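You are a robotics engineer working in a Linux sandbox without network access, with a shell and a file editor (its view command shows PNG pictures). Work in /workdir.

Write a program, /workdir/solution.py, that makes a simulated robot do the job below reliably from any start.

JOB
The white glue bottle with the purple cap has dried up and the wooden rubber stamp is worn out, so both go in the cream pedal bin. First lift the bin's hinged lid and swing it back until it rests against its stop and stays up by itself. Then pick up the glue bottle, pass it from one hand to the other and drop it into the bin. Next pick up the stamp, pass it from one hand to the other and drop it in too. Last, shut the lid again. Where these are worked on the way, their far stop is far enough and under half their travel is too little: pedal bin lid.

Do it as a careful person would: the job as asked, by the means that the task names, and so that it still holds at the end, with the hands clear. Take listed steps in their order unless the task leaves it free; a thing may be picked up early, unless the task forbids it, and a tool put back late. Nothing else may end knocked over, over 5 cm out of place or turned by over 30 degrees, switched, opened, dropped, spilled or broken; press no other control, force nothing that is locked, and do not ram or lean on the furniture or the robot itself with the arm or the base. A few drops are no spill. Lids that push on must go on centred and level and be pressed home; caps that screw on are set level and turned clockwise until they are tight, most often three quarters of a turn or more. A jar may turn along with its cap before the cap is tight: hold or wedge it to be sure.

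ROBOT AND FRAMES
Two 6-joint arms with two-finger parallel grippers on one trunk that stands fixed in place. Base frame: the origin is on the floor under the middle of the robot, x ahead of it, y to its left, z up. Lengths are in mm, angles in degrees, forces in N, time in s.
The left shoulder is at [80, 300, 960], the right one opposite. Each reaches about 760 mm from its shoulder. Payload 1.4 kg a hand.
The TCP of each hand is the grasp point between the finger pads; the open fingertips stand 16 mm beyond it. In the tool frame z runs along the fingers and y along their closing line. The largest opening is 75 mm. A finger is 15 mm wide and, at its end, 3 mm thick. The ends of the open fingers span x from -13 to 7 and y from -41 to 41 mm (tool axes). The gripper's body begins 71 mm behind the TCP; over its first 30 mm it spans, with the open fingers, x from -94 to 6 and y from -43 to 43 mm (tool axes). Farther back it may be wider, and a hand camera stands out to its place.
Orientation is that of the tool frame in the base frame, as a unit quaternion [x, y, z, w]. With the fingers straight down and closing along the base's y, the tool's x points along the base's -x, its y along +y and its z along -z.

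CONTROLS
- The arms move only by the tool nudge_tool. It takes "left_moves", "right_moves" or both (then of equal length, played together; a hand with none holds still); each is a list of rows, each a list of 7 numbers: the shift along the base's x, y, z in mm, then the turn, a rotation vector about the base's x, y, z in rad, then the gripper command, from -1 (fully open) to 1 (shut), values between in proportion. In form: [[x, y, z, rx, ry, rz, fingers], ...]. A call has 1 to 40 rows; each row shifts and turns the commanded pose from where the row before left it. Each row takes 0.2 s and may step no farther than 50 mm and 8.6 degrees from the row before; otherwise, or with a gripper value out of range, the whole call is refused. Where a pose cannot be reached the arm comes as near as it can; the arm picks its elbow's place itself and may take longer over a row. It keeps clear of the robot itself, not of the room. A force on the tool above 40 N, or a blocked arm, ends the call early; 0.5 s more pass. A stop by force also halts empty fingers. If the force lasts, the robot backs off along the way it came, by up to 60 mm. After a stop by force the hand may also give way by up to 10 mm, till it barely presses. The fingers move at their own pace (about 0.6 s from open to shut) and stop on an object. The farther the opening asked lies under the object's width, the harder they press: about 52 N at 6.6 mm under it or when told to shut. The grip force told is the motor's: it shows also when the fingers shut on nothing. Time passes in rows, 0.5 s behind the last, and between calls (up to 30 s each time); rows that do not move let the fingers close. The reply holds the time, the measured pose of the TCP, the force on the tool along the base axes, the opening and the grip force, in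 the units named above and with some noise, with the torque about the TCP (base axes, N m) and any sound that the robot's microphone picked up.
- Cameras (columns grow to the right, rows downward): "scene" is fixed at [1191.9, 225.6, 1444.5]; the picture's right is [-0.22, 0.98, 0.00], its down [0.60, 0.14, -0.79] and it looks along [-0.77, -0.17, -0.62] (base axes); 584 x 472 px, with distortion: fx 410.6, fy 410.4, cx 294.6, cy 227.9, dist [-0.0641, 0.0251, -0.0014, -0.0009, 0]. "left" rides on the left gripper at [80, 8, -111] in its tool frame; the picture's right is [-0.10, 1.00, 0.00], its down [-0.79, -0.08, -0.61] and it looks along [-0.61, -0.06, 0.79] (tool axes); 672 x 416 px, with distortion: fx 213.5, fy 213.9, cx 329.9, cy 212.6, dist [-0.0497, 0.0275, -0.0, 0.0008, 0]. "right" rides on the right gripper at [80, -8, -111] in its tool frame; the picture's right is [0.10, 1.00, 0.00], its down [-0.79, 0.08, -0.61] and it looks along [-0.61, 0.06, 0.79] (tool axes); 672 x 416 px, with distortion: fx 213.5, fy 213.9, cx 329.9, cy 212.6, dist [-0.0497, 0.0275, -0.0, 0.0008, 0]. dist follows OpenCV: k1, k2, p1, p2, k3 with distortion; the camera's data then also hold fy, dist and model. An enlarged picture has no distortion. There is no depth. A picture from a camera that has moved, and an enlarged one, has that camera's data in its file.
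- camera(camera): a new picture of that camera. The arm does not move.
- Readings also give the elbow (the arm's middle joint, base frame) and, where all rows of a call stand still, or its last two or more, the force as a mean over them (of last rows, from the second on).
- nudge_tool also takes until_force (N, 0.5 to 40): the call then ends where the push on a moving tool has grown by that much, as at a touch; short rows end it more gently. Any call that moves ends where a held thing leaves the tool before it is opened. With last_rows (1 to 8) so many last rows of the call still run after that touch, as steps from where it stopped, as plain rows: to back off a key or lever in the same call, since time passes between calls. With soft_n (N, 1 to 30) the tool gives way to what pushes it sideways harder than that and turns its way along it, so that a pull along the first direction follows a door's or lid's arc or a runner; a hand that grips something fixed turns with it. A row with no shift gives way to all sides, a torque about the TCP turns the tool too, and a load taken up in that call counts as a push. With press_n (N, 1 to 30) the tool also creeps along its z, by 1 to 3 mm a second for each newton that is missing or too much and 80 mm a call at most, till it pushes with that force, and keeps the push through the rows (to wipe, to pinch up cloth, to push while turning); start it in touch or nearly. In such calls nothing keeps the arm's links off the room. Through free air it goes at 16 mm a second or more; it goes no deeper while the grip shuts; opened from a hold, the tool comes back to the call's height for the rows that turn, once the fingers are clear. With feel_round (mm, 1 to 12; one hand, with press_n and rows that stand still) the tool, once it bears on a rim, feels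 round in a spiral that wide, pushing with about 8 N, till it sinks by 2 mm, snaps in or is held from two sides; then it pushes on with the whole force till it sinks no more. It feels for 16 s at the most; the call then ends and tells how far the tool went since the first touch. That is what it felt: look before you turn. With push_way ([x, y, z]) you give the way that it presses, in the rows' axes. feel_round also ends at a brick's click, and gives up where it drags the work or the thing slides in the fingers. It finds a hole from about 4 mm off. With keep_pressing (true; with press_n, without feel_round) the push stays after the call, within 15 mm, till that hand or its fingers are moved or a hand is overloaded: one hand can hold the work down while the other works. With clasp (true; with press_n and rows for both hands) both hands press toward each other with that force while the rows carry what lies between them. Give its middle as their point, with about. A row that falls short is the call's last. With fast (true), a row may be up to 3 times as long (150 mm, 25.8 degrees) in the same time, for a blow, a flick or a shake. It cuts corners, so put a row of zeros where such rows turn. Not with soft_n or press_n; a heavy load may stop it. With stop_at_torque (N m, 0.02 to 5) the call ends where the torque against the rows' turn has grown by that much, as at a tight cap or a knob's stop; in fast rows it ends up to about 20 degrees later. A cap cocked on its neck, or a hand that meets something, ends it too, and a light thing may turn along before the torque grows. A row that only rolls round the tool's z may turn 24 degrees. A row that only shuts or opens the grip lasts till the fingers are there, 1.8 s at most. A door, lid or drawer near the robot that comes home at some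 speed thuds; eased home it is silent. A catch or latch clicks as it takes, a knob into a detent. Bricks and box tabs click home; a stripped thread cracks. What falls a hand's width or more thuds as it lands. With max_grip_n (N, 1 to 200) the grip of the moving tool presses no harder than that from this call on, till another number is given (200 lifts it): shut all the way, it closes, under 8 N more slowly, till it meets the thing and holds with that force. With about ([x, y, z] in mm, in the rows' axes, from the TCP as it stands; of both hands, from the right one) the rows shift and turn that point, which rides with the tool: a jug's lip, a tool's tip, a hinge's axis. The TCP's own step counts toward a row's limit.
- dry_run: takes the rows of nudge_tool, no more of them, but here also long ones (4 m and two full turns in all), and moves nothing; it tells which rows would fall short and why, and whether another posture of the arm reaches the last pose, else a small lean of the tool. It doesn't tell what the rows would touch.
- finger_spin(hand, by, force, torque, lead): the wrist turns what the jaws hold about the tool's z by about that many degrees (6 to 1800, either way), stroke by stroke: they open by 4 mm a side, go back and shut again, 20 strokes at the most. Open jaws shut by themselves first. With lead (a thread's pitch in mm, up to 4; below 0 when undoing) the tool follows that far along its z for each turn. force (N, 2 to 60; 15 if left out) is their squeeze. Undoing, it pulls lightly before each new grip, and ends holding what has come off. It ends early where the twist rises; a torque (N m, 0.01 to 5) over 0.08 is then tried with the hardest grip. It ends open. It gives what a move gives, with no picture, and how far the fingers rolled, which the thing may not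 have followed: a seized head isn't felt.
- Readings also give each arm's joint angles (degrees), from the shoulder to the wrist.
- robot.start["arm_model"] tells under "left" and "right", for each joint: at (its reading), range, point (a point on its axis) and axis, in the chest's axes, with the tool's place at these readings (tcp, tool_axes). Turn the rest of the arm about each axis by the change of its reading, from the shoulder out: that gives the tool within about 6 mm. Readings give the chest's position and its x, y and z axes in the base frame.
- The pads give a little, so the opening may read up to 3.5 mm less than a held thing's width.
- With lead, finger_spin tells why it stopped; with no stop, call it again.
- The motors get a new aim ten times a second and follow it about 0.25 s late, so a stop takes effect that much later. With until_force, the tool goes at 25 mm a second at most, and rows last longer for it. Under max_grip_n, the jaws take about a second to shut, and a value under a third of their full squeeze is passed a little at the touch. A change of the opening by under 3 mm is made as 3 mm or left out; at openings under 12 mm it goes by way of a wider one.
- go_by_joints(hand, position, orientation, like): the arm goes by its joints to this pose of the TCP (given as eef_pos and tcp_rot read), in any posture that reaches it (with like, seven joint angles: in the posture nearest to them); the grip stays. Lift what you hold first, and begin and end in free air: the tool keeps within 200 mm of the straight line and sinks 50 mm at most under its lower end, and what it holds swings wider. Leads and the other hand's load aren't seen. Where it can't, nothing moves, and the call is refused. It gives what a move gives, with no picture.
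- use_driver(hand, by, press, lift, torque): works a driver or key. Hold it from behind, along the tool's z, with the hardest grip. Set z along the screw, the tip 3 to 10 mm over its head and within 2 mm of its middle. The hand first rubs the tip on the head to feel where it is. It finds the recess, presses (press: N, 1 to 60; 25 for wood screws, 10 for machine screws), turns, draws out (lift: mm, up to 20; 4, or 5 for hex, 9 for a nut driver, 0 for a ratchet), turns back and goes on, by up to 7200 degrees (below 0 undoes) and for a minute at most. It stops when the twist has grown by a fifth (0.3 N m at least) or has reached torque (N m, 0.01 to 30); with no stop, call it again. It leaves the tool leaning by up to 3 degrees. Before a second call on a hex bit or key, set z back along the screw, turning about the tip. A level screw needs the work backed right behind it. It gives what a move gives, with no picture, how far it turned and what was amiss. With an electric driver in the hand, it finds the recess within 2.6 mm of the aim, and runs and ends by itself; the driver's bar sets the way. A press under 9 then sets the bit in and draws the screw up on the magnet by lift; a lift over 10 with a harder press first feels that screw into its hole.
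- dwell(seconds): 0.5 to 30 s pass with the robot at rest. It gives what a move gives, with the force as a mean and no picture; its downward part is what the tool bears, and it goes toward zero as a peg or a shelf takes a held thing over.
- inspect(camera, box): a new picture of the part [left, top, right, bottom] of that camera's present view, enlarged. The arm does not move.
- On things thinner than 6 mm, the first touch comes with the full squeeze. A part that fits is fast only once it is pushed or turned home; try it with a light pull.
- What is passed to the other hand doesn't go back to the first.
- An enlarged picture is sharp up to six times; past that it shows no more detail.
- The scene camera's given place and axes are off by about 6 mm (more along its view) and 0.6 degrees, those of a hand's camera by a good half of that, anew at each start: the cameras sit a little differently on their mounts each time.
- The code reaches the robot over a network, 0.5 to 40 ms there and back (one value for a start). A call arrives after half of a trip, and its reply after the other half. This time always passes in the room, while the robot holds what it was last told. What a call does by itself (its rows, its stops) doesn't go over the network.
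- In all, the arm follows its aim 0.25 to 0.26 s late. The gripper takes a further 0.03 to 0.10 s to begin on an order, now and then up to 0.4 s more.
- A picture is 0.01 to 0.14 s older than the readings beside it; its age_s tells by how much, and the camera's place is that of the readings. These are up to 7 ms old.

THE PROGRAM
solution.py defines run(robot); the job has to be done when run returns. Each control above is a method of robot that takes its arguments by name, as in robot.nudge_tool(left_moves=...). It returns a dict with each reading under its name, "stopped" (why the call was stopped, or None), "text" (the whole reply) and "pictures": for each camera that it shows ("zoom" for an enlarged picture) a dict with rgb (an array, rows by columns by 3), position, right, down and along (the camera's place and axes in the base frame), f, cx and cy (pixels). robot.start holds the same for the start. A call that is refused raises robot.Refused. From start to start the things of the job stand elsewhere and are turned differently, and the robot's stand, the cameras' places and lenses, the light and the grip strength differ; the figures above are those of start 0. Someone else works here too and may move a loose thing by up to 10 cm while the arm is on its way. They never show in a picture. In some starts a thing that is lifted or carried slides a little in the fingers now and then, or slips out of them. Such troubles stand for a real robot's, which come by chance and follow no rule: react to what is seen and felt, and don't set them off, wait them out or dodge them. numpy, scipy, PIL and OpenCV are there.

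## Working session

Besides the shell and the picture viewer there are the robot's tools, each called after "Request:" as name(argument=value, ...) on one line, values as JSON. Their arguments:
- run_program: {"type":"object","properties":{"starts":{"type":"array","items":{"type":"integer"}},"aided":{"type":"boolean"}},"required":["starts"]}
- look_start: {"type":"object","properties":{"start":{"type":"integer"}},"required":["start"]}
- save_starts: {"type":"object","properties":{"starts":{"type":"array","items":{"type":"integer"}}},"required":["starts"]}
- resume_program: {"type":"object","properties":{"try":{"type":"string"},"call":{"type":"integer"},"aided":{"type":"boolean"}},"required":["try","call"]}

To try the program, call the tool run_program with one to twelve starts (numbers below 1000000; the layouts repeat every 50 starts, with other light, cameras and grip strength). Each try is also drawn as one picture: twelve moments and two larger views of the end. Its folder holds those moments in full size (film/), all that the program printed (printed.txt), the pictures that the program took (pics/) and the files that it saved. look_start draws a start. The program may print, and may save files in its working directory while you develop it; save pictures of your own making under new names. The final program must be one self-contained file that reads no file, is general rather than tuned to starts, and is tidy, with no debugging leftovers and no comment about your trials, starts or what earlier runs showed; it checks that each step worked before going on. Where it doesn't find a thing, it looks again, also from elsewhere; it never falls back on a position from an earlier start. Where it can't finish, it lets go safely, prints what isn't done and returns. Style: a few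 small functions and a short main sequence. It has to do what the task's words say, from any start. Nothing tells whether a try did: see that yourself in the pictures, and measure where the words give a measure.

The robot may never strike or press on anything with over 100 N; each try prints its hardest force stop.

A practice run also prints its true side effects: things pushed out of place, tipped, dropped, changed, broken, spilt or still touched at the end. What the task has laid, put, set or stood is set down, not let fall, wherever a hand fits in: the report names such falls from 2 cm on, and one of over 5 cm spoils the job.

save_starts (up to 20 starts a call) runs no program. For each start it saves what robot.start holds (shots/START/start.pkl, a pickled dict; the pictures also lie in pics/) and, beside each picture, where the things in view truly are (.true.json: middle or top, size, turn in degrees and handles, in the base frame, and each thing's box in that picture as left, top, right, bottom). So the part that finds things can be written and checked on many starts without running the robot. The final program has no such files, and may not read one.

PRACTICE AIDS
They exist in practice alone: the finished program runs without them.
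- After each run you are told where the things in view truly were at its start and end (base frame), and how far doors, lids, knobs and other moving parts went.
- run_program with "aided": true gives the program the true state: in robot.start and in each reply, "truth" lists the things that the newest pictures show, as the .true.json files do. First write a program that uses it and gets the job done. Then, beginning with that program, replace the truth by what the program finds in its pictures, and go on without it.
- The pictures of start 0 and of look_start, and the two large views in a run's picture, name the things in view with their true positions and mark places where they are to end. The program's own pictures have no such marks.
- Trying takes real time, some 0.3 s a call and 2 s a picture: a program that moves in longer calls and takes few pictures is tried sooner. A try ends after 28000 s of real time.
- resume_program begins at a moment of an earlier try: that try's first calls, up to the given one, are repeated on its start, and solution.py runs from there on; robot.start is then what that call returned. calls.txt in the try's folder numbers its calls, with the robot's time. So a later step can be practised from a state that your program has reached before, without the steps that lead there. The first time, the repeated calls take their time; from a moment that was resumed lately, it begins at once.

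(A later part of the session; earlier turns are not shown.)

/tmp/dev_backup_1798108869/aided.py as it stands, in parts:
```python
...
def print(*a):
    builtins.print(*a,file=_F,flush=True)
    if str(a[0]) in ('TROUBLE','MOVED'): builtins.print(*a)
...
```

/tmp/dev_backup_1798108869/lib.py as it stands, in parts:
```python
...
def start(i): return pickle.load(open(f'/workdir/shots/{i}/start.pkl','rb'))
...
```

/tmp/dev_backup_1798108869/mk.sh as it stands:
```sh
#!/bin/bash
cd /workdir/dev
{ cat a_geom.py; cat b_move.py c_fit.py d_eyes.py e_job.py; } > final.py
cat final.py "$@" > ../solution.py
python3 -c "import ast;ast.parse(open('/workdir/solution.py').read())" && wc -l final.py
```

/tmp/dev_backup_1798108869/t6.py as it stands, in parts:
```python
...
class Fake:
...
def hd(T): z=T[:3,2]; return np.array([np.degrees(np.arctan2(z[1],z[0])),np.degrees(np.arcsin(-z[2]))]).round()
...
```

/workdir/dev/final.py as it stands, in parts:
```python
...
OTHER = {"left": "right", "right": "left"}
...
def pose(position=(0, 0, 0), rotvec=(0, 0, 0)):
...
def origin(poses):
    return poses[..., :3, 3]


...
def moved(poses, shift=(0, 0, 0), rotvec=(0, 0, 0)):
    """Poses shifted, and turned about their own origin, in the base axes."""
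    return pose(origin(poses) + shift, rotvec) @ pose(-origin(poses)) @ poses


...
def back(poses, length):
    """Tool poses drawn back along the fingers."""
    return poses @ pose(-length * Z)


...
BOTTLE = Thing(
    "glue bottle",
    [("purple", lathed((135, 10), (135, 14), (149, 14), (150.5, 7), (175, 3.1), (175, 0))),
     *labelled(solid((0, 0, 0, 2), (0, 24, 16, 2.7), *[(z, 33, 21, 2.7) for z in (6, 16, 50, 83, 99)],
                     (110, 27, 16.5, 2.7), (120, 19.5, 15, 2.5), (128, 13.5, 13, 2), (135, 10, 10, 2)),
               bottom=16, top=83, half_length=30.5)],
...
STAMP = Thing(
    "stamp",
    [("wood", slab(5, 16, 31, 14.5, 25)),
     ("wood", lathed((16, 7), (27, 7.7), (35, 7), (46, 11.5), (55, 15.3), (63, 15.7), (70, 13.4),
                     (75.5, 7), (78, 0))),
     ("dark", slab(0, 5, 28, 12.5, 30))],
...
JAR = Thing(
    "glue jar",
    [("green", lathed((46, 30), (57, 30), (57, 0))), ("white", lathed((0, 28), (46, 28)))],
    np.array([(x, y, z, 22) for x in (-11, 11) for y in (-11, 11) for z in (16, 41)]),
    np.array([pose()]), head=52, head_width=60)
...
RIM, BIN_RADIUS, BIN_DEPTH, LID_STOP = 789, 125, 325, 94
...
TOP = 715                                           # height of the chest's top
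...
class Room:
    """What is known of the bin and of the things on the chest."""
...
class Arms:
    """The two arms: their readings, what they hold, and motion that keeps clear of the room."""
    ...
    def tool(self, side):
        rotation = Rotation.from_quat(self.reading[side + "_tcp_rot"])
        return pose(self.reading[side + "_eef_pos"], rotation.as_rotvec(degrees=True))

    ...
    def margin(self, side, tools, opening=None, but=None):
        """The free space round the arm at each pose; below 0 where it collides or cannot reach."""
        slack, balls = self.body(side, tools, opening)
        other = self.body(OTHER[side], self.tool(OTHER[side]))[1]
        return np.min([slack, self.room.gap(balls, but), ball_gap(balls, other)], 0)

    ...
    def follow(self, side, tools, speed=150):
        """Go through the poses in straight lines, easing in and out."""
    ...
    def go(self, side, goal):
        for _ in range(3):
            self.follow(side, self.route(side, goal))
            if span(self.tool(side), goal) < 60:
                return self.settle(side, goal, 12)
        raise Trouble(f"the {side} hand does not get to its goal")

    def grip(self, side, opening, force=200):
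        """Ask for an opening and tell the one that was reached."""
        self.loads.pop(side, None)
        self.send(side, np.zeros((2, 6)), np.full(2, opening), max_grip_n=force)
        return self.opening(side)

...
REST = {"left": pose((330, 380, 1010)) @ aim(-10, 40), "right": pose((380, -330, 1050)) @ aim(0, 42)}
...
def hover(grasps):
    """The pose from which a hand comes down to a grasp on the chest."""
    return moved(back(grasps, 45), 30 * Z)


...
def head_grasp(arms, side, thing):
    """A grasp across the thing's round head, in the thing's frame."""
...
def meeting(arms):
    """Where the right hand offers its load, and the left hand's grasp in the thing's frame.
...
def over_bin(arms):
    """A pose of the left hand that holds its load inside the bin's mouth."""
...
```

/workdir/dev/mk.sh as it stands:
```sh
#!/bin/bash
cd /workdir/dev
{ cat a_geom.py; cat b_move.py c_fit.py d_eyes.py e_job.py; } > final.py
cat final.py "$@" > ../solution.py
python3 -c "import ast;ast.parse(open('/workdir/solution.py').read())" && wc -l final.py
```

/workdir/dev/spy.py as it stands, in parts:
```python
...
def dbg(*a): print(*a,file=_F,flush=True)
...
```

Request:
run_program(starts=[20,21,22,23,24,25,26,27,28,29,30,31])

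```text
start 20: the program ran to its end; ended at 244 s after 149 calls; force stops 0; side effects: none; picture: runs/017_start20/film.png
truly, at the start (base frame, mm): pedal bin lid middle [590.0, 271.0, 803.0], turned to -0.0 degrees (shut 0.0, open 94.0); glue bottle middle [476.0, -57.0, 802.0], turned 22.0 degrees; rubber stamp middle [539.0, -274.0, 754.0], turned 82.0 degrees; top chest drawer middle [581.0, -219.0, 608.0], slid to 0.0 (shut 0.0, open 290.0); glue jar lid middle [720.0, -160.0, 767.0], turned -90.0 degrees; glue jar middle [720.0, -160.0, 742.0], turned -90.0 degrees; pedal bin middle [590.0, 270.0, 612.0], turned 180.0 degrees
truly, at the end (base frame, mm): pedal bin lid middle [596.0, 274.0, 803.0], turned to -0.0 degrees (shut 0.0, open 94.0)
truly, parts that move: pedal bin lid turns from 0 (shut) to 94 (open) degrees: -0 at the start, -0 to 94 on the way, -0 at the end; top chest drawer slides from 0 (shut) to 290 (open) mm: 0 at the start, 0 to 0 on the way, 0 at the end; pedal turns from 0 (shut) to 6 (open) degrees: -0 at the start, -0 to -0 on the way, -0 at the end; second chest drawer slides from 0 (shut) to 290 (open) mm: 0 at the start, 0 to 0 on the way, 0 at the end
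The glue bottle and the stamp are in the bin and its lid is shut.

start 21: the program ran to its end; ended at 243 s after 148 calls; force stops 0; side effects: none; picture: runs/017_start21/film.png
truly, at the start (base frame, mm): pedal bin lid middle [540.0, 171.0, 803.0], turned to -0.0 degrees (shut 0.0, open 94.0); glue bottle middle [446.0, -251.0, 802.0], turned 119.0 degrees; rubber stamp middle [458.0, -444.0, 754.0], turned -81.0 degrees; glue jar lid middle [670.0, -260.0, 767.0], turned -90.0 degrees; top chest drawer middle [531.0, -319.0, 608.0], slid to 0.0 (shut 0.0, open 290.0); glue jar middle [670.0, -260.0, 742.0], turned -90.0 degrees; pedal bin middle [540.0, 170.0, 612.0], turned 180.0 degrees; pedal middle [540.0, 320.0, 479.0], turned to -0.0 degrees (shut 0.0, open 6.0); second chest drawer middle [531.0, -319.0, 465.0], slid to 0.0 (shut 0.0, open 290.0)
truly, at the end (base frame, mm): pedal bin lid middle [540.0, 169.0, 803.0], turned to -0.0 degrees (shut 0.0, open 94.0); glue jar lid middle [670.0, -260.0, 767.0], turned -90.0 degrees; glue jar middle [670.0, -260.0, 742.0], turned -90.0 degrees
truly, parts that move: pedal bin lid turns from 0 (shut) to 94 (open) degrees: -0 at the start, -0 to 94 on the way, -0 at the end; top chest drawer slides from 0 (shut) to 290 (open) mm: 0 at the start, 0 to 0 on the way, 0 at the end; pedal turns from 0 (shut) to 6 (open) degrees: -0 at the start, -0 to -0 on the way, -0 at the end; second chest drawer slides from 0 (shut) to 290 (open) mm: 0 at the start, 0 to 0 on the way, 0 at the end
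The glue bottle and the stamp are in the bin and its lid is shut.

start 22: the program ran to its end; ended at 241 s after 150 calls; force stops 0; side effects: none; picture: runs/017_start22/film.png
truly, at the start (base frame, mm): pedal bin lid middle [540.0, 221.0, 803.0], turned to -0.0 degrees (shut 0.0, open 94.0); glue bottle middle [449.0, -92.0, 802.0], turned 5.0 degrees; rubber stamp middle [621.0, -314.0, 754.0], turned -68.0 degrees; top chest drawer middle [531.0, -269.0, 608.0], slid to 0.0 (shut 0.0, open 290.0); glue jar lid middle [670.0, -210.0, 767.0], turned -90.0 degrees; glue jar middle [670.0, -210.0, 742.0], turned -90.0 degrees; pedal bin middle [540.0, 220.0, 612.0], turned 180.0 degrees; pedal middle [540.0, 370.0, 479.0], turned to -0.0 degrees (shut 0.0, open 6.0); second chest drawer middle [531.0, -269.0, 465.0], slid to 0.0 (shut 0.0, open 290.0)
truly, at the end (base frame, mm): pedal bin lid middle [542.0, 220.0, 803.0], turned to -0.0 degrees (shut 0.0, open 94.0); glue jar lid middle [670.0, -210.0, 767.0], turned -90.0 degrees; glue jar middle [670.0, -210.0, 742.0], turned -90.0 degrees
truly, parts that move: pedal bin lid turns from 0 (shut) to 94 (open) degrees: -0 at the start, -0 to 94 on the way, -0 at the end; top chest drawer slides from 0 (shut) to 290 (open) mm: 0 at the start, 0 to 0 on the way, 0 at the end; pedal turns from 0 (shut) to 6 (open) degrees: -0 at the start, -0 to -0 on the way, -0 at the end; second chest drawer slides from 0 (shut) to 290 (open) mm: 0 at the start, 0 to 0 on the way, 0 at the end
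The glue bottle and the stamp are in the bin and its lid is shut.

start 23: the program ran to its end; ended at 239 s after 139 calls; force stops 0; side effects: none; picture: runs/017_start23/film.png
truly, at the start (base frame, mm): pedal bin lid middle [490.0, 221.0, 803.0], turned to -0.0 degrees (shut 0.0, open 94.0); glue bottle middle [396.0, -160.0, 802.0], turned 52.0 degrees; rubber stamp middle [421.0, -412.0, 754.0], turned -64.0 degrees; glue jar lid middle [620.0, -210.0, 767.0], turned -90.0 degrees; glue jar middle [620.0, -210.0, 742.0], turned -90.0 degrees; top chest drawer middle [481.0, -269.0, 608.0], slid to 0.0 (shut 0.0, open 290.0); pedal bin middle [490.0, 220.0, 612.0], turned 180.0 degrees; pedal middle [490.0, 370.0, 479.0], turned to -0.0 degrees (shut 0.0, open 6.0); second chest drawer middle [481.0, -269.0, 465.0], slid to 0.0 (shut 0.0, open 290.0)
truly, at the end (base frame, mm): pedal bin lid middle [493.0, 222.0, 803.0], turned to -0.0 degrees (shut 0.0, open 94.0); glue jar lid middle [620.0, -210.0, 767.0], turned -90.0 degrees; glue jar middle [620.0, -210.0, 742.0], turned -90.0 degrees
truly, parts that move: pedal bin lid turns from 0 (shut) to 94 (open) degrees: -0 at the start, -0 to 94 on the way, -0 at the end; top chest drawer slides from 0 (shut) to 290 (open) mm: 0 at the start, 0 to 0 on the way, 0 at the end; pedal turns from 0 (shut) to 6 (open) degrees: -0 at the start, -0 to -0 on the way, -0 at the end; second chest drawer slides from 0 (shut) to 290 (open) mm: 0 at the start, 0 to 0 on the way, 0 at the end
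The glue bottle and the stamp are in the bin and its lid is shut.

start 24: the program ran to its end; ended at 256 s after 163 calls; force stops 0; side effects: none; picture: runs/017_start24/film.png
truly, at the start (base frame, mm): pedal bin lid middle [590.0, 271.0, 803.0], turned to -0.0 degrees (shut 0.0, open 94.0); glue bottle middle [600.0, -237.0, 802.0], turned 2.0 degrees; rubber stamp middle [609.0, -311.0, 754.0], turned 169.0 degrees; top chest drawer middle [581.0, -219.0, 608.0], slid to 0.0 (shut 0.0, open 290.0); glue jar lid middle [720.0, -160.0, 767.0], turned -90.0 degrees; glue jar middle [720.0, -160.0, 742.0], turned -90.0 degrees; pedal bin middle [590.0, 270.0, 612.0], turned 180.0 degrees
truly, at the end (base frame, mm): pedal bin lid middle [591.0, 271.0, 803.0], turned to -0.0 degrees (shut 0.0, open 94.0)
truly, parts that move: pedal bin lid turns from 0 (shut) to 94 (open) degrees: -0 at the start, -0 to 94 on the way, -0 at the end; top chest drawer slides from 0 (shut) to 290 (open) mm: 0 at the start, 0 to 0 on the way, 0 at the end; pedal turns from 0 (shut) to 6 (open) degrees: -0 at the start, -0 to -0 on the way, -0 at the end; second chest drawer slides from 0 (shut) to 290 (open) mm: 0 at the start, 0 to 0 on the way, 0 at the end
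The glue bottle and the stamp are in the bin and its lid is shut.

start 25: the program ran to its end; ended at 257 s after 164 calls; force stops 0; side effects: none; picture: runs/017_start25/film.png
truly, at the start (base frame, mm): pedal bin lid middle [540.0, 171.0, 803.0], turned to -0.0 degrees (shut 0.0, open 94.0); glue bottle middle [553.0, -74.0, 802.0], turned 89.0 degrees; rubber stamp middle [468.0, -314.0, 754.0], turned -159.0 degrees; glue jar lid middle [670.0, -260.0, 767.0], turned -90.0 degrees; top chest drawer middle [531.0, -319.0, 608.0], slid to 0.0 (shut 0.0, open 290.0); glue jar middle [670.0, -260.0, 742.0], turned -90.0 degrees; pedal bin middle [540.0, 170.0, 612.0], turned 180.0 degrees; pedal middle [540.0, 320.0, 479.0], turned to -0.0 degrees (shut 0.0, open 6.0); second chest drawer middle [531.0, -319.0, 465.0], slid to 0.0 (shut 0.0, open 290.0)
truly, at the end (base frame, mm): pedal bin lid middle [541.0, 171.0, 803.0], turned to -0.0 degrees (shut 0.0, open 94.0); glue jar lid middle [670.0, -260.0, 767.0], turned -90.0 degrees; glue jar middle [670.0, -260.0, 742.0], turned -90.0 degrees
truly, parts that move: pedal bin lid turns from 0 (shut) to 94 (open) degrees: -0 at the start, -0 to 94 on the way, -0 at the end; top chest drawer slides from 0 (shut) to 290 (open) mm: 0 at the start, 0 to 0 on the way, 0 at the end; pedal turns from 0 (shut) to 6 (open) degrees: -0 at the start, -0 to -0 on the way, -0 at the end; second chest drawer slides from 0 (shut) to 290 (open) mm: 0 at the start, 0 to 0 on the way, 0 at the end
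The glue bottle and the stamp are in the bin and its lid is shut.

start 26: the program ran to its end; ended at 250 s after 162 calls; force stops 0; side effects: none; picture: runs/017_start26/film.png
truly, at the start (base frame, mm): pedal bin lid middle [540.0, 171.0, 803.0], turned to -0.0 degrees (shut 0.0, open 94.0); glue bottle middle [448.0, -122.0, 802.0], turned -47.0 degrees; rubber stamp middle [404.0, -258.0, 754.0], turned -18.0 degrees; glue jar lid middle [670.0, -260.0, 767.0], turned -90.0 degrees; top chest drawer middle [531.0, -319.0, 608.0], slid to 0.0 (shut 0.0, open 290.0); glue jar middle [670.0, -260.0, 742.0], turned -90.0 degrees; pedal bin middle [540.0, 170.0, 612.0], turned 180.0 degrees; pedal middle [540.0, 320.0, 479.0], turned to -0.0 degrees (shut 0.0, open 6.0); second chest drawer middle [531.0, -319.0, 465.0], slid to 0.0 (shut 0.0, open 290.0)
truly, at the end (base frame, mm): pedal bin lid middle [541.0, 171.0, 803.0], turned to -0.0 degrees (shut 0.0, open 94.0); glue jar lid middle [670.0, -260.0, 767.0], turned -90.0 degrees; glue jar middle [670.0, -260.0, 742.0], turned -90.0 degrees
truly, parts that move: pedal bin lid turns from 0 (shut) to 94 (open) degrees: -0 at the start, -0 to 94 on the way, -0 at the end; top chest drawer slides from 0 (shut) to 290 (open) mm: 0 at the start, 0 to 0 on the way, 0 at the end; pedal turns from 0 (shut) to 6 (open) degrees: -0 at the start, -0 to -0 on the way, -0 at the end; second chest drawer slides from 0 (shut) to 290 (open) mm: 0 at the start, 0 to 0 on the way, 0 at the end
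The glue bottle and the stamp are in the bin and its lid is shut.

start 27: the program ran to its end; ended at 240 s after 149 calls; force stops 0; side effects: none; picture: runs/017_start27/film.png
truly, at the start (base frame, mm): pedal bin lid middle [540.0, 221.0, 803.0], turned to -0.0 degrees (shut 0.0, open 94.0); glue bottle middle [615.0, -128.0, 802.0], turned 2.0 degrees; rubber stamp middle [531.0, -375.0, 754.0], turned -14.0 degrees; top chest drawer middle [531.0, -269.0, 608.0], slid to 0.0 (shut 0.0, open 290.0); glue jar lid middle [670.0, -210.0, 767.0], turned -90.0 degrees; glue jar middle [670.0, -210.0, 742.0], turned -90.0 degrees; pedal bin middle [540.0, 220.0, 612.0], turned 180.0 degrees; second chest drawer middle [531.0, -269.0, 465.0], slid to 0.0 (shut 0.0, open 290.0); pedal middle [540.0, 370.0, 479.0], turned to -0.0 degrees (shut 0.0, open 6.0)
truly, at the end (base frame, mm): pedal bin lid middle [537.0, 217.0, 803.0], turned to -0.0 degrees (shut 0.0, open 94.0); glue jar lid middle [670.0, -210.0, 767.0], turned -90.0 degrees
truly, parts that move: pedal bin lid turns from 0 (shut) to 94 (open) degrees: -0 at the start, -0 to 94 on the way, -0 at the end; top chest drawer slides from 0 (shut) to 290 (open) mm: 0 at the start, 0 to 0 on the way, 0 at the end; second chest drawer slides from 0 (shut) to 290 (open) mm: 0 at the start, 0 to 0 on the way, 0 at the end; pedal turns from 0 (shut) to 6 (open) degrees: -0 at the start, -0 to -0 on the way, -0 at the end
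The glue bottle and the stamp are in the bin and its lid is shut.

start 28: the program ran to its end; ended at 239 s after 141 calls; force stops 0; side effects: none; picture: runs/017_start28/film.png
truly, at the start (base frame, mm): pedal bin lid middle [540.0, 221.0, 803.0], turned to -0.0 degrees (shut 0.0, open 94.0); glue bottle middle [482.0, -213.0, 802.0], turned 152.0 degrees; rubber stamp middle [502.0, -355.0, 754.0], turned 54.0 degrees; glue jar lid middle [670.0, -210.0, 767.0], turned -90.0 degrees; top chest drawer middle [531.0, -269.0, 608.0], slid to 0.0 (shut 0.0, open 290.0); glue jar middle [670.0, -210.0, 742.0], turned -90.0 degrees; pedal bin middle [540.0, 220.0, 612.0], turned 180.0 degrees; pedal middle [540.0, 370.0, 479.0], turned to -0.0 degrees (shut 0.0, open 6.0); second chest drawer middle [531.0, -269.0, 465.0], slid to 0.0 (shut 0.0, open 290.0)
truly, at the end (base frame, mm): pedal bin lid middle [541.0, 221.0, 803.0], turned to -0.0 degrees (shut 0.0, open 94.0); glue jar lid middle [670.0, -210.0, 767.0], turned -90.0 degrees; glue jar middle [670.0, -210.0, 742.0], turned -90.0 degrees
truly, parts that move: pedal bin lid turns from 0 (shut) to 94 (open) degrees: -0 at the start, -0 to 94 on the way, -0 at the end; top chest drawer slides from 0 (shut) to 290 (open) mm: 0 at the start, 0 to 0 on the way, 0 at the end; pedal turns from 0 (shut) to 6 (open) degrees: -0 at the start, -0 to -0 on the way, -0 at the end; second chest drawer slides from 0 (shut) to 290 (open) mm: 0 at the start, 0 to 0 on the way, 0 at the end
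The glue bottle and the stamp are in the bin and its lid is shut.

start 29: the program ran to its end; ended at 260 s after 156 calls; force stops 0; side effects: none; picture: runs/017_start29/film.png
truly, at the start (base frame, mm): pedal bin lid middle [490.0, 221.0, 803.0], turned to -0.0 degrees (shut 0.0, open 94.0); glue bottle middle [382.0, -40.0, 802.0], turned 172.0 degrees; rubber stamp middle [381.0, -317.0, 754.0], turned 75.0 degrees; glue jar lid middle [620.0, -210.0, 767.0], turned -90.0 degrees; glue jar middle [620.0, -210.0, 742.0], turned -90.0 degrees; top chest drawer middle [481.0, -269.0, 608.0], slid to 0.0 (shut 0.0, open 290.0); pedal bin middle [490.0, 220.0, 612.0], turned 180.0 degrees; pedal middle [490.0, 370.0, 479.0], turned to -0.0 degrees (shut 0.0, open 6.0); second chest drawer middle [481.0, -269.0, 465.0], slid to 0.0 (shut 0.0, open 290.0)
truly, at the end (base frame, mm): pedal bin lid middle [491.0, 221.0, 803.0], turned to -0.0 degrees (shut 0.0, open 94.0); glue jar lid middle [620.0, -210.0, 767.0], turned -90.0 degrees; glue jar middle [620.0, -210.0, 742.0], turned -90.0 degrees
truly, parts that move: pedal bin lid turns from 0 (shut) to 94 (open) degrees: -0 at the start, -0 to 94 on the way, -0 at the end; top chest drawer slides from 0 (shut) to 290 (open) mm: 0 at the start, 0 to 0 on the way, 0 at the end; pedal turns from 0 (shut) to 6 (open) degrees: -0 at the start, -0 to -0 on the way, -0 at the end; second chest drawer slides from 0 (shut) to 290 (open) mm: 0 at the start, 0 to 0 on the way, 0 at the end
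Trouble: no free way for the left arm.
The glue bottle and the stamp are in the bin and its lid is shut.

start 30: the program ran to its end; ended at 250 s after 155 calls; force stops 0; side effects: none; picture: runs/017_start30/film.png
truly, at the start (base frame, mm): pedal bin lid middle [540.0, 271.0, 803.0], turned to -0.0 degrees (shut 0.0, open 94.0); glue bottle middle [572.0, -19.0, 802.0], turned -123.0 degrees; rubber stamp middle [453.0, -351.0, 754.0], turned -175.0 degrees; top chest drawer middle [531.0, -219.0, 608.0], slid to 0.0 (shut 0.0, open 290.0); glue jar lid middle [670.0, -160.0, 767.0], turned -90.0 degrees; glue jar middle [670.0, -160.0, 742.0], turned -90.0 degrees; pedal bin middle [540.0, 270.0, 612.0], turned 180.0 degrees; second chest drawer middle [531.0, -219.0, 465.0], slid to 0.0 (shut 0.0, open 290.0); pedal middle [540.0, 420.0, 479.0], turned to -0.0 degrees (shut 0.0, open 6.0)
truly, at the end (base frame, mm): pedal bin lid middle [540.0, 271.0, 803.0], turned to -0.0 degrees (shut 0.0, open 94.0); glue jar lid middle [670.0, -160.0, 767.0], turned -90.0 degrees
truly, parts that move: pedal bin lid turns from 0 (shut) to 94 (open) degrees: -0 at the start, -0 to 94 on the way, -0 at the end; top chest drawer slides from 0 (shut) to 290 (open) mm: 0 at the start, 0 to 0 on the way, 0 at the end; second chest drawer slides from 0 (shut) to 290 (open) mm: 0 at the start, 0 to 0 on the way, 0 at the end; pedal turns from 0 (shut) to 6 (open) degrees: -0 at the start, -0 to -0 on the way, -0 at the end
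The glue bottle and the stamp are in the bin and its lid is shut.

start 31: the program ran to its end; ended at 240 s after 143 calls; force stops 0; side effects: none; picture: runs/017_start31/film.png
truly, at the start (base frame, mm): pedal bin lid middle [540.0, 271.0, 803.0], turned to -0.0 degrees (shut 0.0, open 94.0); glue bottle middle [440.0, -20.0, 802.0], turned -177.0 degrees; rubber stamp middle [546.0, -324.0, 754.0], turned 173.0 degrees; top chest drawer middle [531.0, -219.0, 608.0], slid to 0.0 (shut 0.0, open 290.0); glue jar lid middle [670.0, -160.0, 767.0], turned -90.0 degrees; glue jar middle [670.0, -160.0, 742.0], turned -90.0 degrees; pedal bin middle [540.0, 270.0, 612.0], turned 180.0 degrees; pedal middle [540.0, 420.0, 479.0], turned to -0.0 degrees (shut 0.0, open 6.0); second chest drawer middle [531.0, -219.0, 465.0], slid to 0.0 (shut 0.0, open 290.0)
truly, at the end (base frame, mm): pedal bin lid middle [542.0, 272.0, 803.0], turned to -0.0 degrees (shut 0.0, open 94.0); glue jar lid middle [670.0, -160.0, 767.0], turned -90.0 degrees
truly, parts that move: pedal bin lid turns from 0 (shut) to 94 (open) degrees: -0 at the start, -0 to 94 on the way, -0 at the end; top chest drawer slides from 0 (shut) to 290 (open) mm: 0 at the start, 0 to 0 on the way, 0 at the end; pedal turns from 0 (shut) to 6 (open) degrees: -0 at the start, -0 to -0 on the way, -0 at the end; second chest drawer slides from 0 (shut) to 290 (open) mm: 0 at the start, 0 to 0 on the way, 0 at the end
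The glue bottle and the stamp are in the bin and its lid is shut.
```

View /workdir/runs/017_start29/film.png

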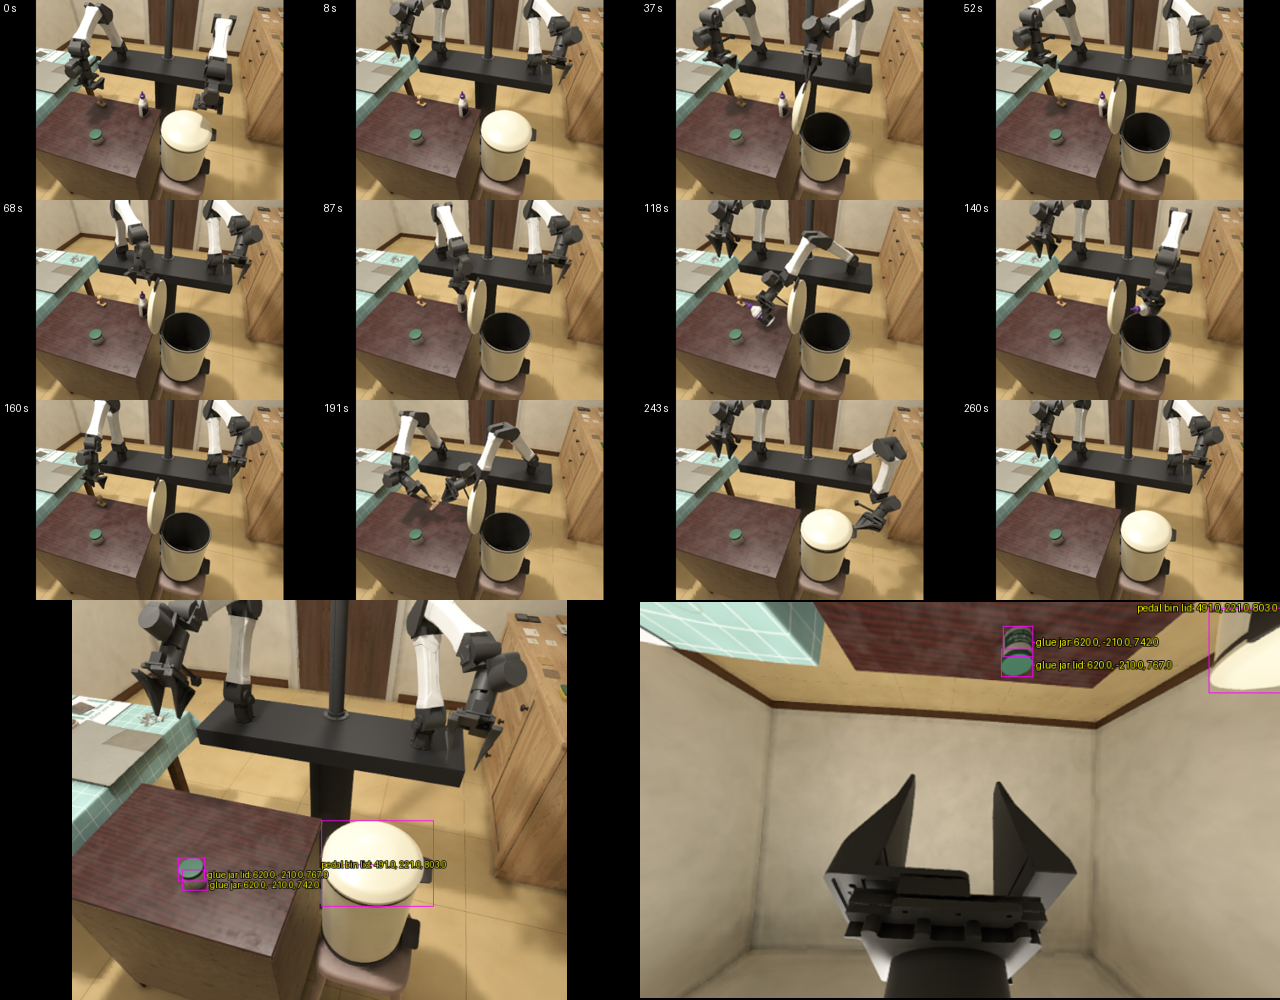

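```bash
cd /workdir/runs/017_start29; ls; ls film; ls pics | grep png | tr '\n' ' ' | cut -c1-1500; awk '{printf "%s:%s:%s ", $1,$2,substr($4,1,1)}' calls.txt | cut -c1-1900
```

```text
calls.txt
film
film.png
pics
printed.txt
solution.py
00_0s.png
01_8s.png
02_37s.png
03_52s.png
04_68s.png
05_87s.png
06_118s.png
07_140s.png
08_160s.png
09_191s.png
10_243s.png
11_260s.png
000_left.png 000_right.png 000_scene.png 002_left.png 003_zoom.png 006_right.png 007_zoom.png 008_scene.png 009_zoom.png 010_scene.png 011_zoom.png 012_zoom.png 013_zoom.png 014_zoom.png 015_zoom.png 018_right.png 019_zoom.png 023_left.png 024_zoom.png 026_left.png 027_zoom.png 040_scene.png 041_zoom.png 042_scene.png 043_zoom.png 044_zoom.png 045_zoom.png 046_zoom.png 047_zoom.png 052_scene.png 053_zoom.png 054_zoom.png 055_zoom.png 056_zoom.png 057_zoom.png 059_right.png 060_zoom.png 062_right.png 063_zoom.png 066_right.png 067_zoom.png 072_right.png 073_zoom.png 076_right.png 077_zoom.png 081_left.png 082_zoom.png 084_left.png 085_zoom.png 097_scene.png 098_zoom.png 101_left.png 102_zoom.png 109_scene.png 110_zoom.png 111_zoom.png 112_zoom.png 113_zoom.png 117_scene.png 118_zoom.png 119_zoom.png 120_zoom.png 121_zoom.png 122_right.png 123_zoom.png 125_right.png 126_zoom.png 129_right.png 130_zoom.png 135_right.png 136_zoom.png 139_right.png 140_zoom.png 143_left.png 144_zoom.png 147_left.png 148_zoom.png 157_left.png 158_zoom.png 168_left.png 169_zoom.png 171_left.png 172_zoom.png 183_scene.png 184_zoom.png 
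1:2.9:n 2:2.9:c 3:3.0:i 4:5.9:n 5:5.9:c 6:5.9:i 7:5.9:c 8:7.0:i 9:8.5:c 10:8.9:i 11:10.2:i 12:11.2:i 13:11.9:i 14:13.2:i 15:16.6:n 16:16.6:c 17:16.9:i 18:21.0:n 19:22.1:n 20:22.1:c 21:22.1:i 22:25.3:n 23:25.3:c 24:25.3:i 25:28.1:n 26:31.2:n 27:37.3:n 28:43.0:n 29:45.9:n 30:47.0:n 31:49.0:n 32:52.5:n 33:52.5:c 34:53.7:i 35:56.3:c 36:56.7:i 37:58.4:i 38:59.5:i 39:60.5:i 40:61.9:i 41:63.6:n 42:67.7:n 43:67.7:c 44:68.0:i 45:69.7:i 46:70.6:i 47:71.5:i 48:72.9:i 49:74.0:c 50:74.3:i 51:77.8:n 52:77.8:c 53:77.9:i 54:81.3:n 55:81.3:c 56:81.3:i 57:84.2:n 58:85.3:n 59:87.0:n 60:87.0:c 61:87.0:i 62:93.3:n 63:93.3:c 64:93.4:i 65:95.7:n 66:102.9:n 67:102.9:c 68:102.9:i 69:106.0:n 70:106.0:c 71:106.0:i 72:109.6:n 73:110.9:n 74:112.0:n 75:113.0:n 76:114.9:n 77:117.8:n 78:124.1:n 79:124.8:n 80:124.8:c 81:125.9:i 82:140.4:n 83:140.5:c 84:140.5:i 85:144.2:n 86:145.3:n 87:146.8:n 88:148.9:n 89:151.7:n 90:151.7:c 91:152.0:i 92:152.8:i 93:153.7:i 94:154.8:i 95:156.4:n 96:159.8:n 97:159.8:c 98:160.2:i 99:161.2:i 100:162.2:i 101:163.3:i 102:164.2:c 103:164.6:i 104:167.0:n 105:167.0:c 106:167.0:i 107:169.8:n 108:169.8:c 109:169.8:i 110:171.9:n 111:172.6:n 112:173.7:n 113:175.4:n 114:175.4:c 115:175.4:i 116:180.2:n 117:180.2:c 118:180.2:i 119:182.3:n 120:188.3:n 121:188.3:c 122:188.3:i 123:191.0:n 124:191.0:c 125:191.0:i 126:194.1:n 127:195.4:n 128:196.6:n 129:197.5:n 130:199.4:n 131:202.1:n 132:210.5:n 133:210.5:c 134:210.5:i 135:214.1:n 136:215.4:n 137:216.7:n 138:218.8:n 139:221.7:n 140:226.0:n 141:227.5:n 142:227.5:c 143:227.5:i 144:230.0:n 145:230.0:c 146:230.1:i 147:232.3:n 148:236.3:n 149:242.7:n 150:249.1:n 151:251.4:n 152:252.9:n 153:254.8:n 154:259.0:n 155:259.0:c 156:260.1:i 
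```

```bash
cd /workdir/dev && cat > sheet.py <<'EOF'
import sys,glob,cv2,numpy as np
T=[]
for d in sorted(glob.glob('/workdir/runs/'+sys.argv[1])):
    L=sorted(glob.glob(d+'/pics/*_left.png')); F=[L[6],L[-3],sorted(glob.glob(d+'/film/*.png'))[-1]]
    im=np.hstack([cv2.resize(cv2.imread(f),(176,130),interpolation=cv2.INTER_AREA) for f in F]); cv2.putText(im,d.split('start')[1]+f' ({len(L)})',(2,14),0,.5,(0,255,255),2); T.append(im)
while len(T)%3: T.append(T[0]*0)
cv2.imwrite('/workdir/view/a.png',np.vstack([np.hstack(T[k:k+3]) for k in range(0,len(T),3)]))
EOF
python3 sheet.py '017*'
cat > t11.py <<'EOF'
import sys,pickle; ARG=sys.argv[1:]; sys.argv=sys.argv[:1]
exec(open('t6.py').read())
seed,N=map(int,ARG); R=np.random.default_rng(seed); CASES=[]; _r=Arms.route; import copy
def route(self,side,goal):
    t0=time.time(); st=(copy.deepcopy((self.room.bin,self.room.lid_angle,{t.name:v for t,v in self.room.things.items()},{k:v for k,v in self.reading.items() if k!='pictures'},{h:(t.name,v) for h,(t,v) in self.loads.items()})),side,goal)
    try: w=_r(self,side,goal); return w
    except Trouble: w=None; raise
    finally:
        if w is None or len(w)>1: CASES.append((st,STAGE,w is not None,time.time()-t0))
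Arms.route=route
for i in range(N):
    room=Room(); f=Fake(start(0)); a=Arms(f,room); b=np.array([R.choice([490,540,590]),R.choice([170,220,270])]); room.bin=pose([*b,RIM])
    room.things[JAR]=pose([*(b+(130,-430)),TOP])
    for th,lo,hi in ((BOTTLE,(-130,-510),(90,-240)),(STAMP,(-140,-635),(90,-360))):
        while True:
            p=np.r_[b+R.uniform(lo,hi),TOP]
            if all(norm(p-origin(o))>75 for o in room.things.values()) and norm(p[:2]-(80,-300))<595: break
        room.things[th]=pose(p,R.uniform(0,360)*Z)
    P=[origin(v)[:2].round() for v in room.things.values()][1:]
    for h in OTHER: a.follow(h,[REST[h]])
    room.lid_angle=94
    for th in (BOTTLE,STAMP):
      try:
        STAGE='pick'; at=room.things[th]; g,o=head_grasp(a,'right',th),th.head_width+30; a.go('right',hover(at@g))
        a.follow('right',[at@g]); a.grip('right',0); a.loads['right']=(th,inv(g)); del room.things[th]; a.follow('right',[moved(at@g,40*Z)])
        STAGE='offer'; gi,gr=meeting(a); a.go('right',gi); H=gi@inv(g); STAGE='come'; a.grip('left',75); a.go('left',back(H@gr,80)); a.follow('left',[H@gr]); a.grip('left',0); a.grip('right',o)
        a.follow('right',[back(gi,70)]); a.loads['left']=(th,inv(gr)); STAGE='away'; a.go('right',REST['right'])
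        STAGE='bin'; d=over_bin(a); a.go('left',moved(d,135*Z)); a.grip('left',75); STAGE='rest'; a.go('left',REST['left'])
      except Trouble as e: print(i,b,*P,th.name,STAGE,e,flush=True); break
pickle.dump(CASES,open(f'/tmp/cases{seed}.pkl','wb'))
for s in ('pick','offer','come','away','bin','rest'):
    t=np.array([c[3] for c in CASES if c[1]==s])
    if len(t): print(s,len(t),np.percentile(t,[50,90,100]).round(1))
EOF
export OMP_NUM_THREADS=1; (python3 t11.py 1 40 > /tmp/a.txt & python3 t11.py 2 40 > /tmp/b.txt; wait); cat /tmp/a.txt /tmp/b.txt
```

```text
offer 7 [0.3 0.3 0.3]
come 79 [0.6 0.7 0.9]
bin 80 [0.6 1.  1.6]
offer 8 [0.2 0.4 0.4]
come 80 [0.6 0.7 0.9]
bin 80 [0.6 1.1 3. ]
```

View /workdir/view/a.png

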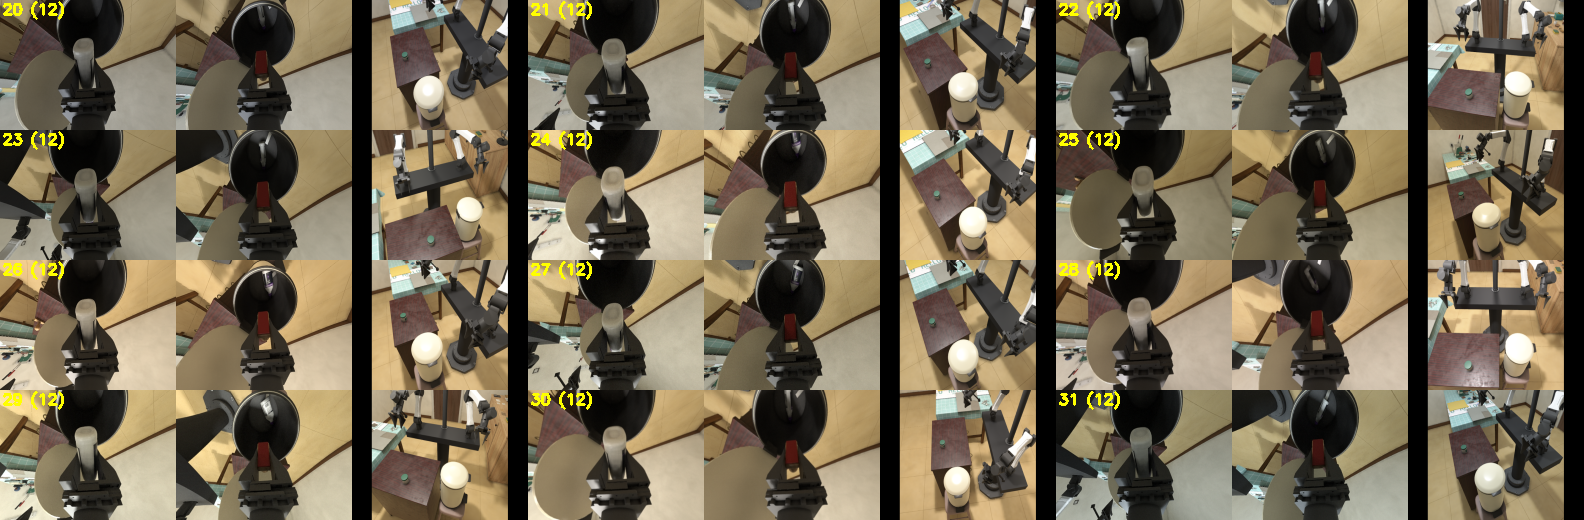

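```bash
cd /workdir/dev && cat > t12.py <<'EOF'
import sys,pickle; ARG=sys.argv[1:]; sys.argv=sys.argv[:1]
exec(open('t6.py').read())
TH={t.name:t for t in (BOTTLE,STAMP,JAR)}
def load(st):
    room=Room(); room.bin,room.lid_angle=st[:2]; room.things={TH[k]:v for k,v in st[2].items()}
    a=Arms(Fake(st[3]),room); a.loads={h:(TH[n],v) for h,(n,v) in st[4].items()}; return a
if __name__=='__main__' and ARG:
  R=np.random.default_rng(5); HARD=[]; ts=[]
  for (st,side,goal),stage,ok,t in pickle.load(open(f'/tmp/cases{ARG[0]}.pkl','rb'))*4:
    if stage!='bin': continue
    a=load(st); a.follow(side,[moved(a.tool(side),R.normal(0,(14,7,14)),R.normal(0,3,3))]); st=(*st[:3],a.reading,st[4]); t0=time.time()
    try: a.route(side,goal); ok=True
    except Trouble: ok=False
    t=time.time()-t0; ts.append(t)
    if not ok or t>2.5: HARD.append((st,side,goal)); print(ok,round(t,1),st[4][side][0],origin(a.room.bin)[:2],origin(a.tool(side)).round(),hd(a.tool(side)),a.margin(side,np.array([a.tool(side),goal])).round(),flush=True)
  print(len(ts),np.percentile(ts,[50,90,99]).round(1)); pickle.dump(HARD,open(f'/tmp/hard{ARG[0]}.pkl','wb'))
EOF
export OMP_NUM_THREADS=1; (python3 t12.py 1 > /tmp/a.txt & python3 t12.py 2 > /tmp/b.txt; wait); cat /tmp/a.txt /tmp/b.txt | cut -c1-120 | head -40
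```

```text
320 [0.6 1.  1.6]
320 [0.6 1.  2. ]
```

```bash
cd /workdir/dev && sed 's/R.choice(\[490,540,590\])/R.choice([465,475])/' t11.py > t13.py; export OMP_NUM_THREADS=1; (python3 t13.py 3 30 > /tmp/a.txt & python3 t13.py 4 30 > /tmp/b.txt; wait); cat /tmp/a.txt /tmp/b.txt; cat ../runs/017_start29/pics/084_left.json | tr -d ' \n' | cut -c1-400
```

```text
offer 2 [0.3 0.3 0.4]
come 60 [0.6 0.7 0.9]
bin 60 [0.6 1.5 2.2]
offer 3 [0.2 0.3 0.3]
come 60 [0.6 0.7 0.8]
bin 60 [0.7 1.8 2.7]
{"position":[376.3,20.1,836.8],"right":[0.6661,0.4974,0.5557],"down":[-0.4695,-0.2994,0.8306],"along":[0.5795,-0.8143,0.0341],"f":213.5,"cx":329.9,"cy":212.6,"fy":213.9,"dist":[-0.0497,0.0275,-0.0,0.0008,0],"model":"radial","age_s":0.086}
```

```bash
cd /workdir/dev && cp final.py final_v1.py && cat > rlog.py <<'EOF'

_r=Arms.route; ROUTES=[]
def _route(self,side,goal):
    t0=time.process_time(); w=None; st=((self.room.bin,self.room.lid_angle,{t.name:v for t,v in self.room.things.items()},{k:v for k,v in self.reading.items() if k!='pictures'},{h:(t.name,v) for h,(t,v) in self.loads.items()}),side,goal)
    try: w=_r(self,side,goal); return w
    finally:
        if w is None or len(w)>1:
            dbg('ROUTE',len(ROUTES),TAG[-1],side,w is not None,round(time.process_time()-t0,1),self.margin(side,np.array([self.tool(side),goal]))); ROUTES.append(st); pickle.dump(ROUTES,open('routes.pkl','wb'))
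Arms.route=_route
EOF
./mk.sh spy.py rlog.py
```

```text
1079 final.py
```

Request:
run_program(starts=[29,79,129,73], aided=true)

```text
start 29: the program ran to its end; ended at 248 s after 156 calls; force stops 0; side effects: none; picture: runs/018_start29/film.png
truly, at the start (base frame, mm): pedal bin lid middle [490.0, 221.0, 803.0], turned to -0.0 degrees (shut 0.0, open 94.0); glue bottle middle [382.0, -40.0, 802.0], turned 172.0 degrees; rubber stamp middle [381.0, -317.0, 754.0], turned 75.0 degrees; glue jar lid middle [620.0, -210.0, 767.0], turned -90.0 degrees; glue jar middle [620.0, -210.0, 742.0], turned -90.0 degrees; top chest drawer middle [481.0, -269.0, 608.0], slid to 0.0 (shut 0.0, open 290.0); pedal bin middle [490.0, 220.0, 612.0], turned 180.0 degrees; pedal middle [490.0, 370.0, 479.0], turned to -0.0 degrees (shut 0.0, open 6.0); second chest drawer middle [481.0, -269.0, 465.0], slid to 0.0 (shut 0.0, open 290.0)
truly, at the end (base frame, mm): pedal bin lid middle [492.0, 221.0, 803.0], turned to -0.0 degrees (shut 0.0, open 94.0); glue jar lid middle [620.0, -210.0, 767.0], turned -90.0 degrees; glue jar middle [620.0, -210.0, 742.0], turned -90.0 degrees
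truly, parts that move: pedal bin lid turns from 0 (shut) to 94 (open) degrees: -0 at the start, -0 to 94 on the way, -0 at the end; top chest drawer slides from 0 (shut) to 290 (open) mm: 0 at the start, 0 to 0 on the way, 0 at the end; pedal turns from 0 (shut) to 6 (open) degrees: -0 at the start, -0 to -0 on the way, -0 at the end; second chest drawer slides from 0 (shut) to 290 (open) mm: 0 at the start, 0 to 0 on the way, 0 at the end
The glue bottle and the stamp are in the bin and its lid is shut.

start 79: the program ran to its end; ended at 243 s after 156 calls; force stops 0; side effects: none; picture: runs/018_start79/film.png
truly, at the start (base frame, mm): pedal bin lid middle [490.0, 221.0, 803.0], turned to -0.0 degrees (shut 0.0, open 94.0); glue bottle middle [382.0, -40.0, 802.0], turned 172.0 degrees; rubber stamp middle [381.0, -317.0, 754.0], turned 75.0 degrees; glue jar lid middle [620.0, -210.0, 767.0], turned -90.0 degrees; glue jar middle [620.0, -210.0, 742.0], turned -90.0 degrees; top chest drawer middle [481.0, -269.0, 608.0], slid to 0.0 (shut 0.0, open 290.0); pedal bin middle [490.0, 220.0, 612.0], turned 180.0 degrees; pedal middle [490.0, 370.0, 479.0], turned to -0.0 degrees (shut 0.0, open 6.0); second chest drawer middle [481.0, -269.0, 465.0], slid to 0.0 (shut 0.0, open 290.0)
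truly, at the end (base frame, mm): pedal bin lid middle [490.0, 221.0, 803.0], turned to -0.0 degrees (shut 0.0, open 94.0); glue jar lid middle [620.0, -210.0, 767.0], turned -90.0 degrees; glue jar middle [620.0, -210.0, 742.0], turned -90.0 degrees
truly, parts that move: pedal bin lid turns from 0 (shut) to 94 (open) degrees: -0 at the start, -0 to 94 on the way, -0 at the end; top chest drawer slides from 0 (shut) to 290 (open) mm: 0 at the start, 0 to 0 on the way, 0 at the end; pedal turns from 0 (shut) to 6 (open) degrees: -0 at the start, -0 to -0 on the way, -0 at the end; second chest drawer slides from 0 (shut) to 290 (open) mm: 0 at the start, 0 to 0 on the way, 0 at the end
The glue bottle and the stamp are in the bin and its lid is shut.

start 129: the program ran to its end; ended at 249 s after 156 calls; force stops 0; side effects: none; picture: runs/018_start129/film.png
truly, at the start (base frame, mm): pedal bin lid middle [490.0, 221.0, 803.0], turned to -0.0 degrees (shut 0.0, open 94.0); glue bottle middle [382.0, -40.0, 802.0], turned 172.0 degrees; rubber stamp middle [381.0, -317.0, 754.0], turned 75.0 degrees; glue jar lid middle [620.0, -210.0, 767.0], turned -90.0 degrees; glue jar middle [620.0, -210.0, 742.0], turned -90.0 degrees; top chest drawer middle [481.0, -269.0, 608.0], slid to 0.0 (shut 0.0, open 290.0); pedal bin middle [490.0, 220.0, 612.0], turned 180.0 degrees; pedal middle [490.0, 370.0, 479.0], turned to -0.0 degrees (shut 0.0, open 6.0); second chest drawer middle [481.0, -269.0, 465.0], slid to 0.0 (shut 0.0, open 290.0)
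truly, at the end (base frame, mm): pedal bin lid middle [493.0, 222.0, 803.0], turned to -0.0 degrees (shut 0.0, open 94.0); glue jar lid middle [620.0, -210.0, 767.0], turned -90.0 degrees; glue jar middle [620.0, -210.0, 742.0], turned -90.0 degrees
truly, parts that move: pedal bin lid turns from 0 (shut) to 94 (open) degrees: -0 at the start, -0 to 94 on the way, -0 at the end; top chest drawer slides from 0 (shut) to 290 (open) mm: 0 at the start, 0 to 0 on the way, 0 at the end; pedal turns from 0 (shut) to 6 (open) degrees: -0 at the start, -0 to -0 on the way, -0 at the end; second chest drawer slides from 0 (shut) to 290 (open) mm: 0 at the start, 0 to 0 on the way, 0 at the end
The glue bottle and the stamp are in the bin and its lid is shut.

start 73: the program ran to its end; ended at 245 s after 151 calls; force stops 0; side effects: none; picture: runs/018_start73/film.png
truly, at the start (base frame, mm): pedal bin lid middle [490.0, 221.0, 803.0], turned to -0.0 degrees (shut 0.0, open 94.0); glue bottle middle [396.0, -160.0, 802.0], turned 52.0 degrees; rubber stamp middle [421.0, -412.0, 754.0], turned -64.0 degrees; glue jar lid middle [620.0, -210.0, 767.0], turned -90.0 degrees; glue jar middle [620.0, -210.0, 742.0], turned -90.0 degrees; top chest drawer middle [481.0, -269.0, 608.0], slid to 0.0 (shut 0.0, open 290.0); pedal bin middle [490.0, 220.0, 612.0], turned 180.0 degrees; pedal middle [490.0, 370.0, 479.0], turned to -0.0 degrees (shut 0.0, open 6.0); second chest drawer middle [481.0, -269.0, 465.0], slid to 0.0 (shut 0.0, open 290.0)
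truly, at the end (base frame, mm): pedal bin lid middle [493.0, 222.0, 803.0], turned to -0.0 degrees (shut 0.0, open 94.0); glue jar lid middle [620.0, -210.0, 767.0], turned -90.0 degrees; glue jar middle [620.0, -210.0, 742.0], turned -90.0 degrees
truly, parts that move: pedal bin lid turns from 0 (shut) to 94 (open) degrees: -0 at the start, -0 to 94 on the way, -0 at the end; top chest drawer slides from 0 (shut) to 290 (open) mm: 0 at the start, 0 to 0 on the way, 0 at the end; pedal turns from 0 (shut) to 6 (open) degrees: -0 at the start, -0 to -0 on the way, -0 at the end; second chest drawer slides from 0 (shut) to 290 (open) mm: 0 at the start, 0 to 0 on the way, 0 at the end
The glue bottle and the stamp are in the bin and its lid is shut.
```

```bash
cd /workdir/dev && ./mk.sh; grep ROUTE ../runs/018*/dbg.txt | sed 's/.*start//; s/.dbg.txt:ROUTE//'
```

```text
1079 final.py
129 0 pass_over glue bottle right True 0.4 [18.6 38.2]
129 1 pass_over glue bottle left True 0.7 [95.8 38.3]
129 2 drop_in_bin glue bottle left True 0.6 [41.5 38.4]
129 3 pass_over stamp left True 0.8 [91.9 39.7]
129 4 drop_in_bin stamp left True 0.6 [41.3 55. ]
129 5 take_tab left True 0.7 [100.5  32.6]
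129 6 withdraw left left True 0.6 [27.3 94.8]
29 0 pass_over glue bottle right True 0.4 [24.4 38. ]
29 1 pass_over glue bottle left True 0.8 [95.6 38.4]
29 2 drop_in_bin glue bottle left True 1.5 [42.9 43. ]
29 3 pass_over stamp left True 0.5 [92.7 36.6]
29 4 drop_in_bin stamp left True 0.5 [34.4 61.2]
29 5 take_tab left True 0.8 [101.4  32.7]
29 6 withdraw left left True 0.6 [21.2 94.8]
73 0 pass_over glue bottle left True 0.7 [97.1 26.3]
73 1 drop_in_bin glue bottle left True 0.7 [38.  71.6]
73 2 pass_over stamp right True 0.3 [23.1 42.6]
73 3 pass_over stamp left True 0.7 [93.5 39.9]
73 4 drop_in_bin stamp left True 0.5 [43.3 62.8]
73 5 take_tab left True 0.7 [101.3  32.6]
73 6 withdraw left left True 0.5 [15.2 94.8]
79 0 pass_over glue bottle right True 0.3 [18.6 38.4]
79 1 pass_over glue bottle left True 0.6 [96.4 34.6]
79 2 drop_in_bin glue bottle left True 0.6 [29.3 66.6]
79 3 pass_over stamp left True 0.8 [93.3 40. ]
79 4 drop_in_bin stamp left True 0.5 [42.3 63.1]
79 5 take_tab left True 0.6 [101.1  32.9]
79 6 withdraw left left True 0.4 [20.  94.8]
```

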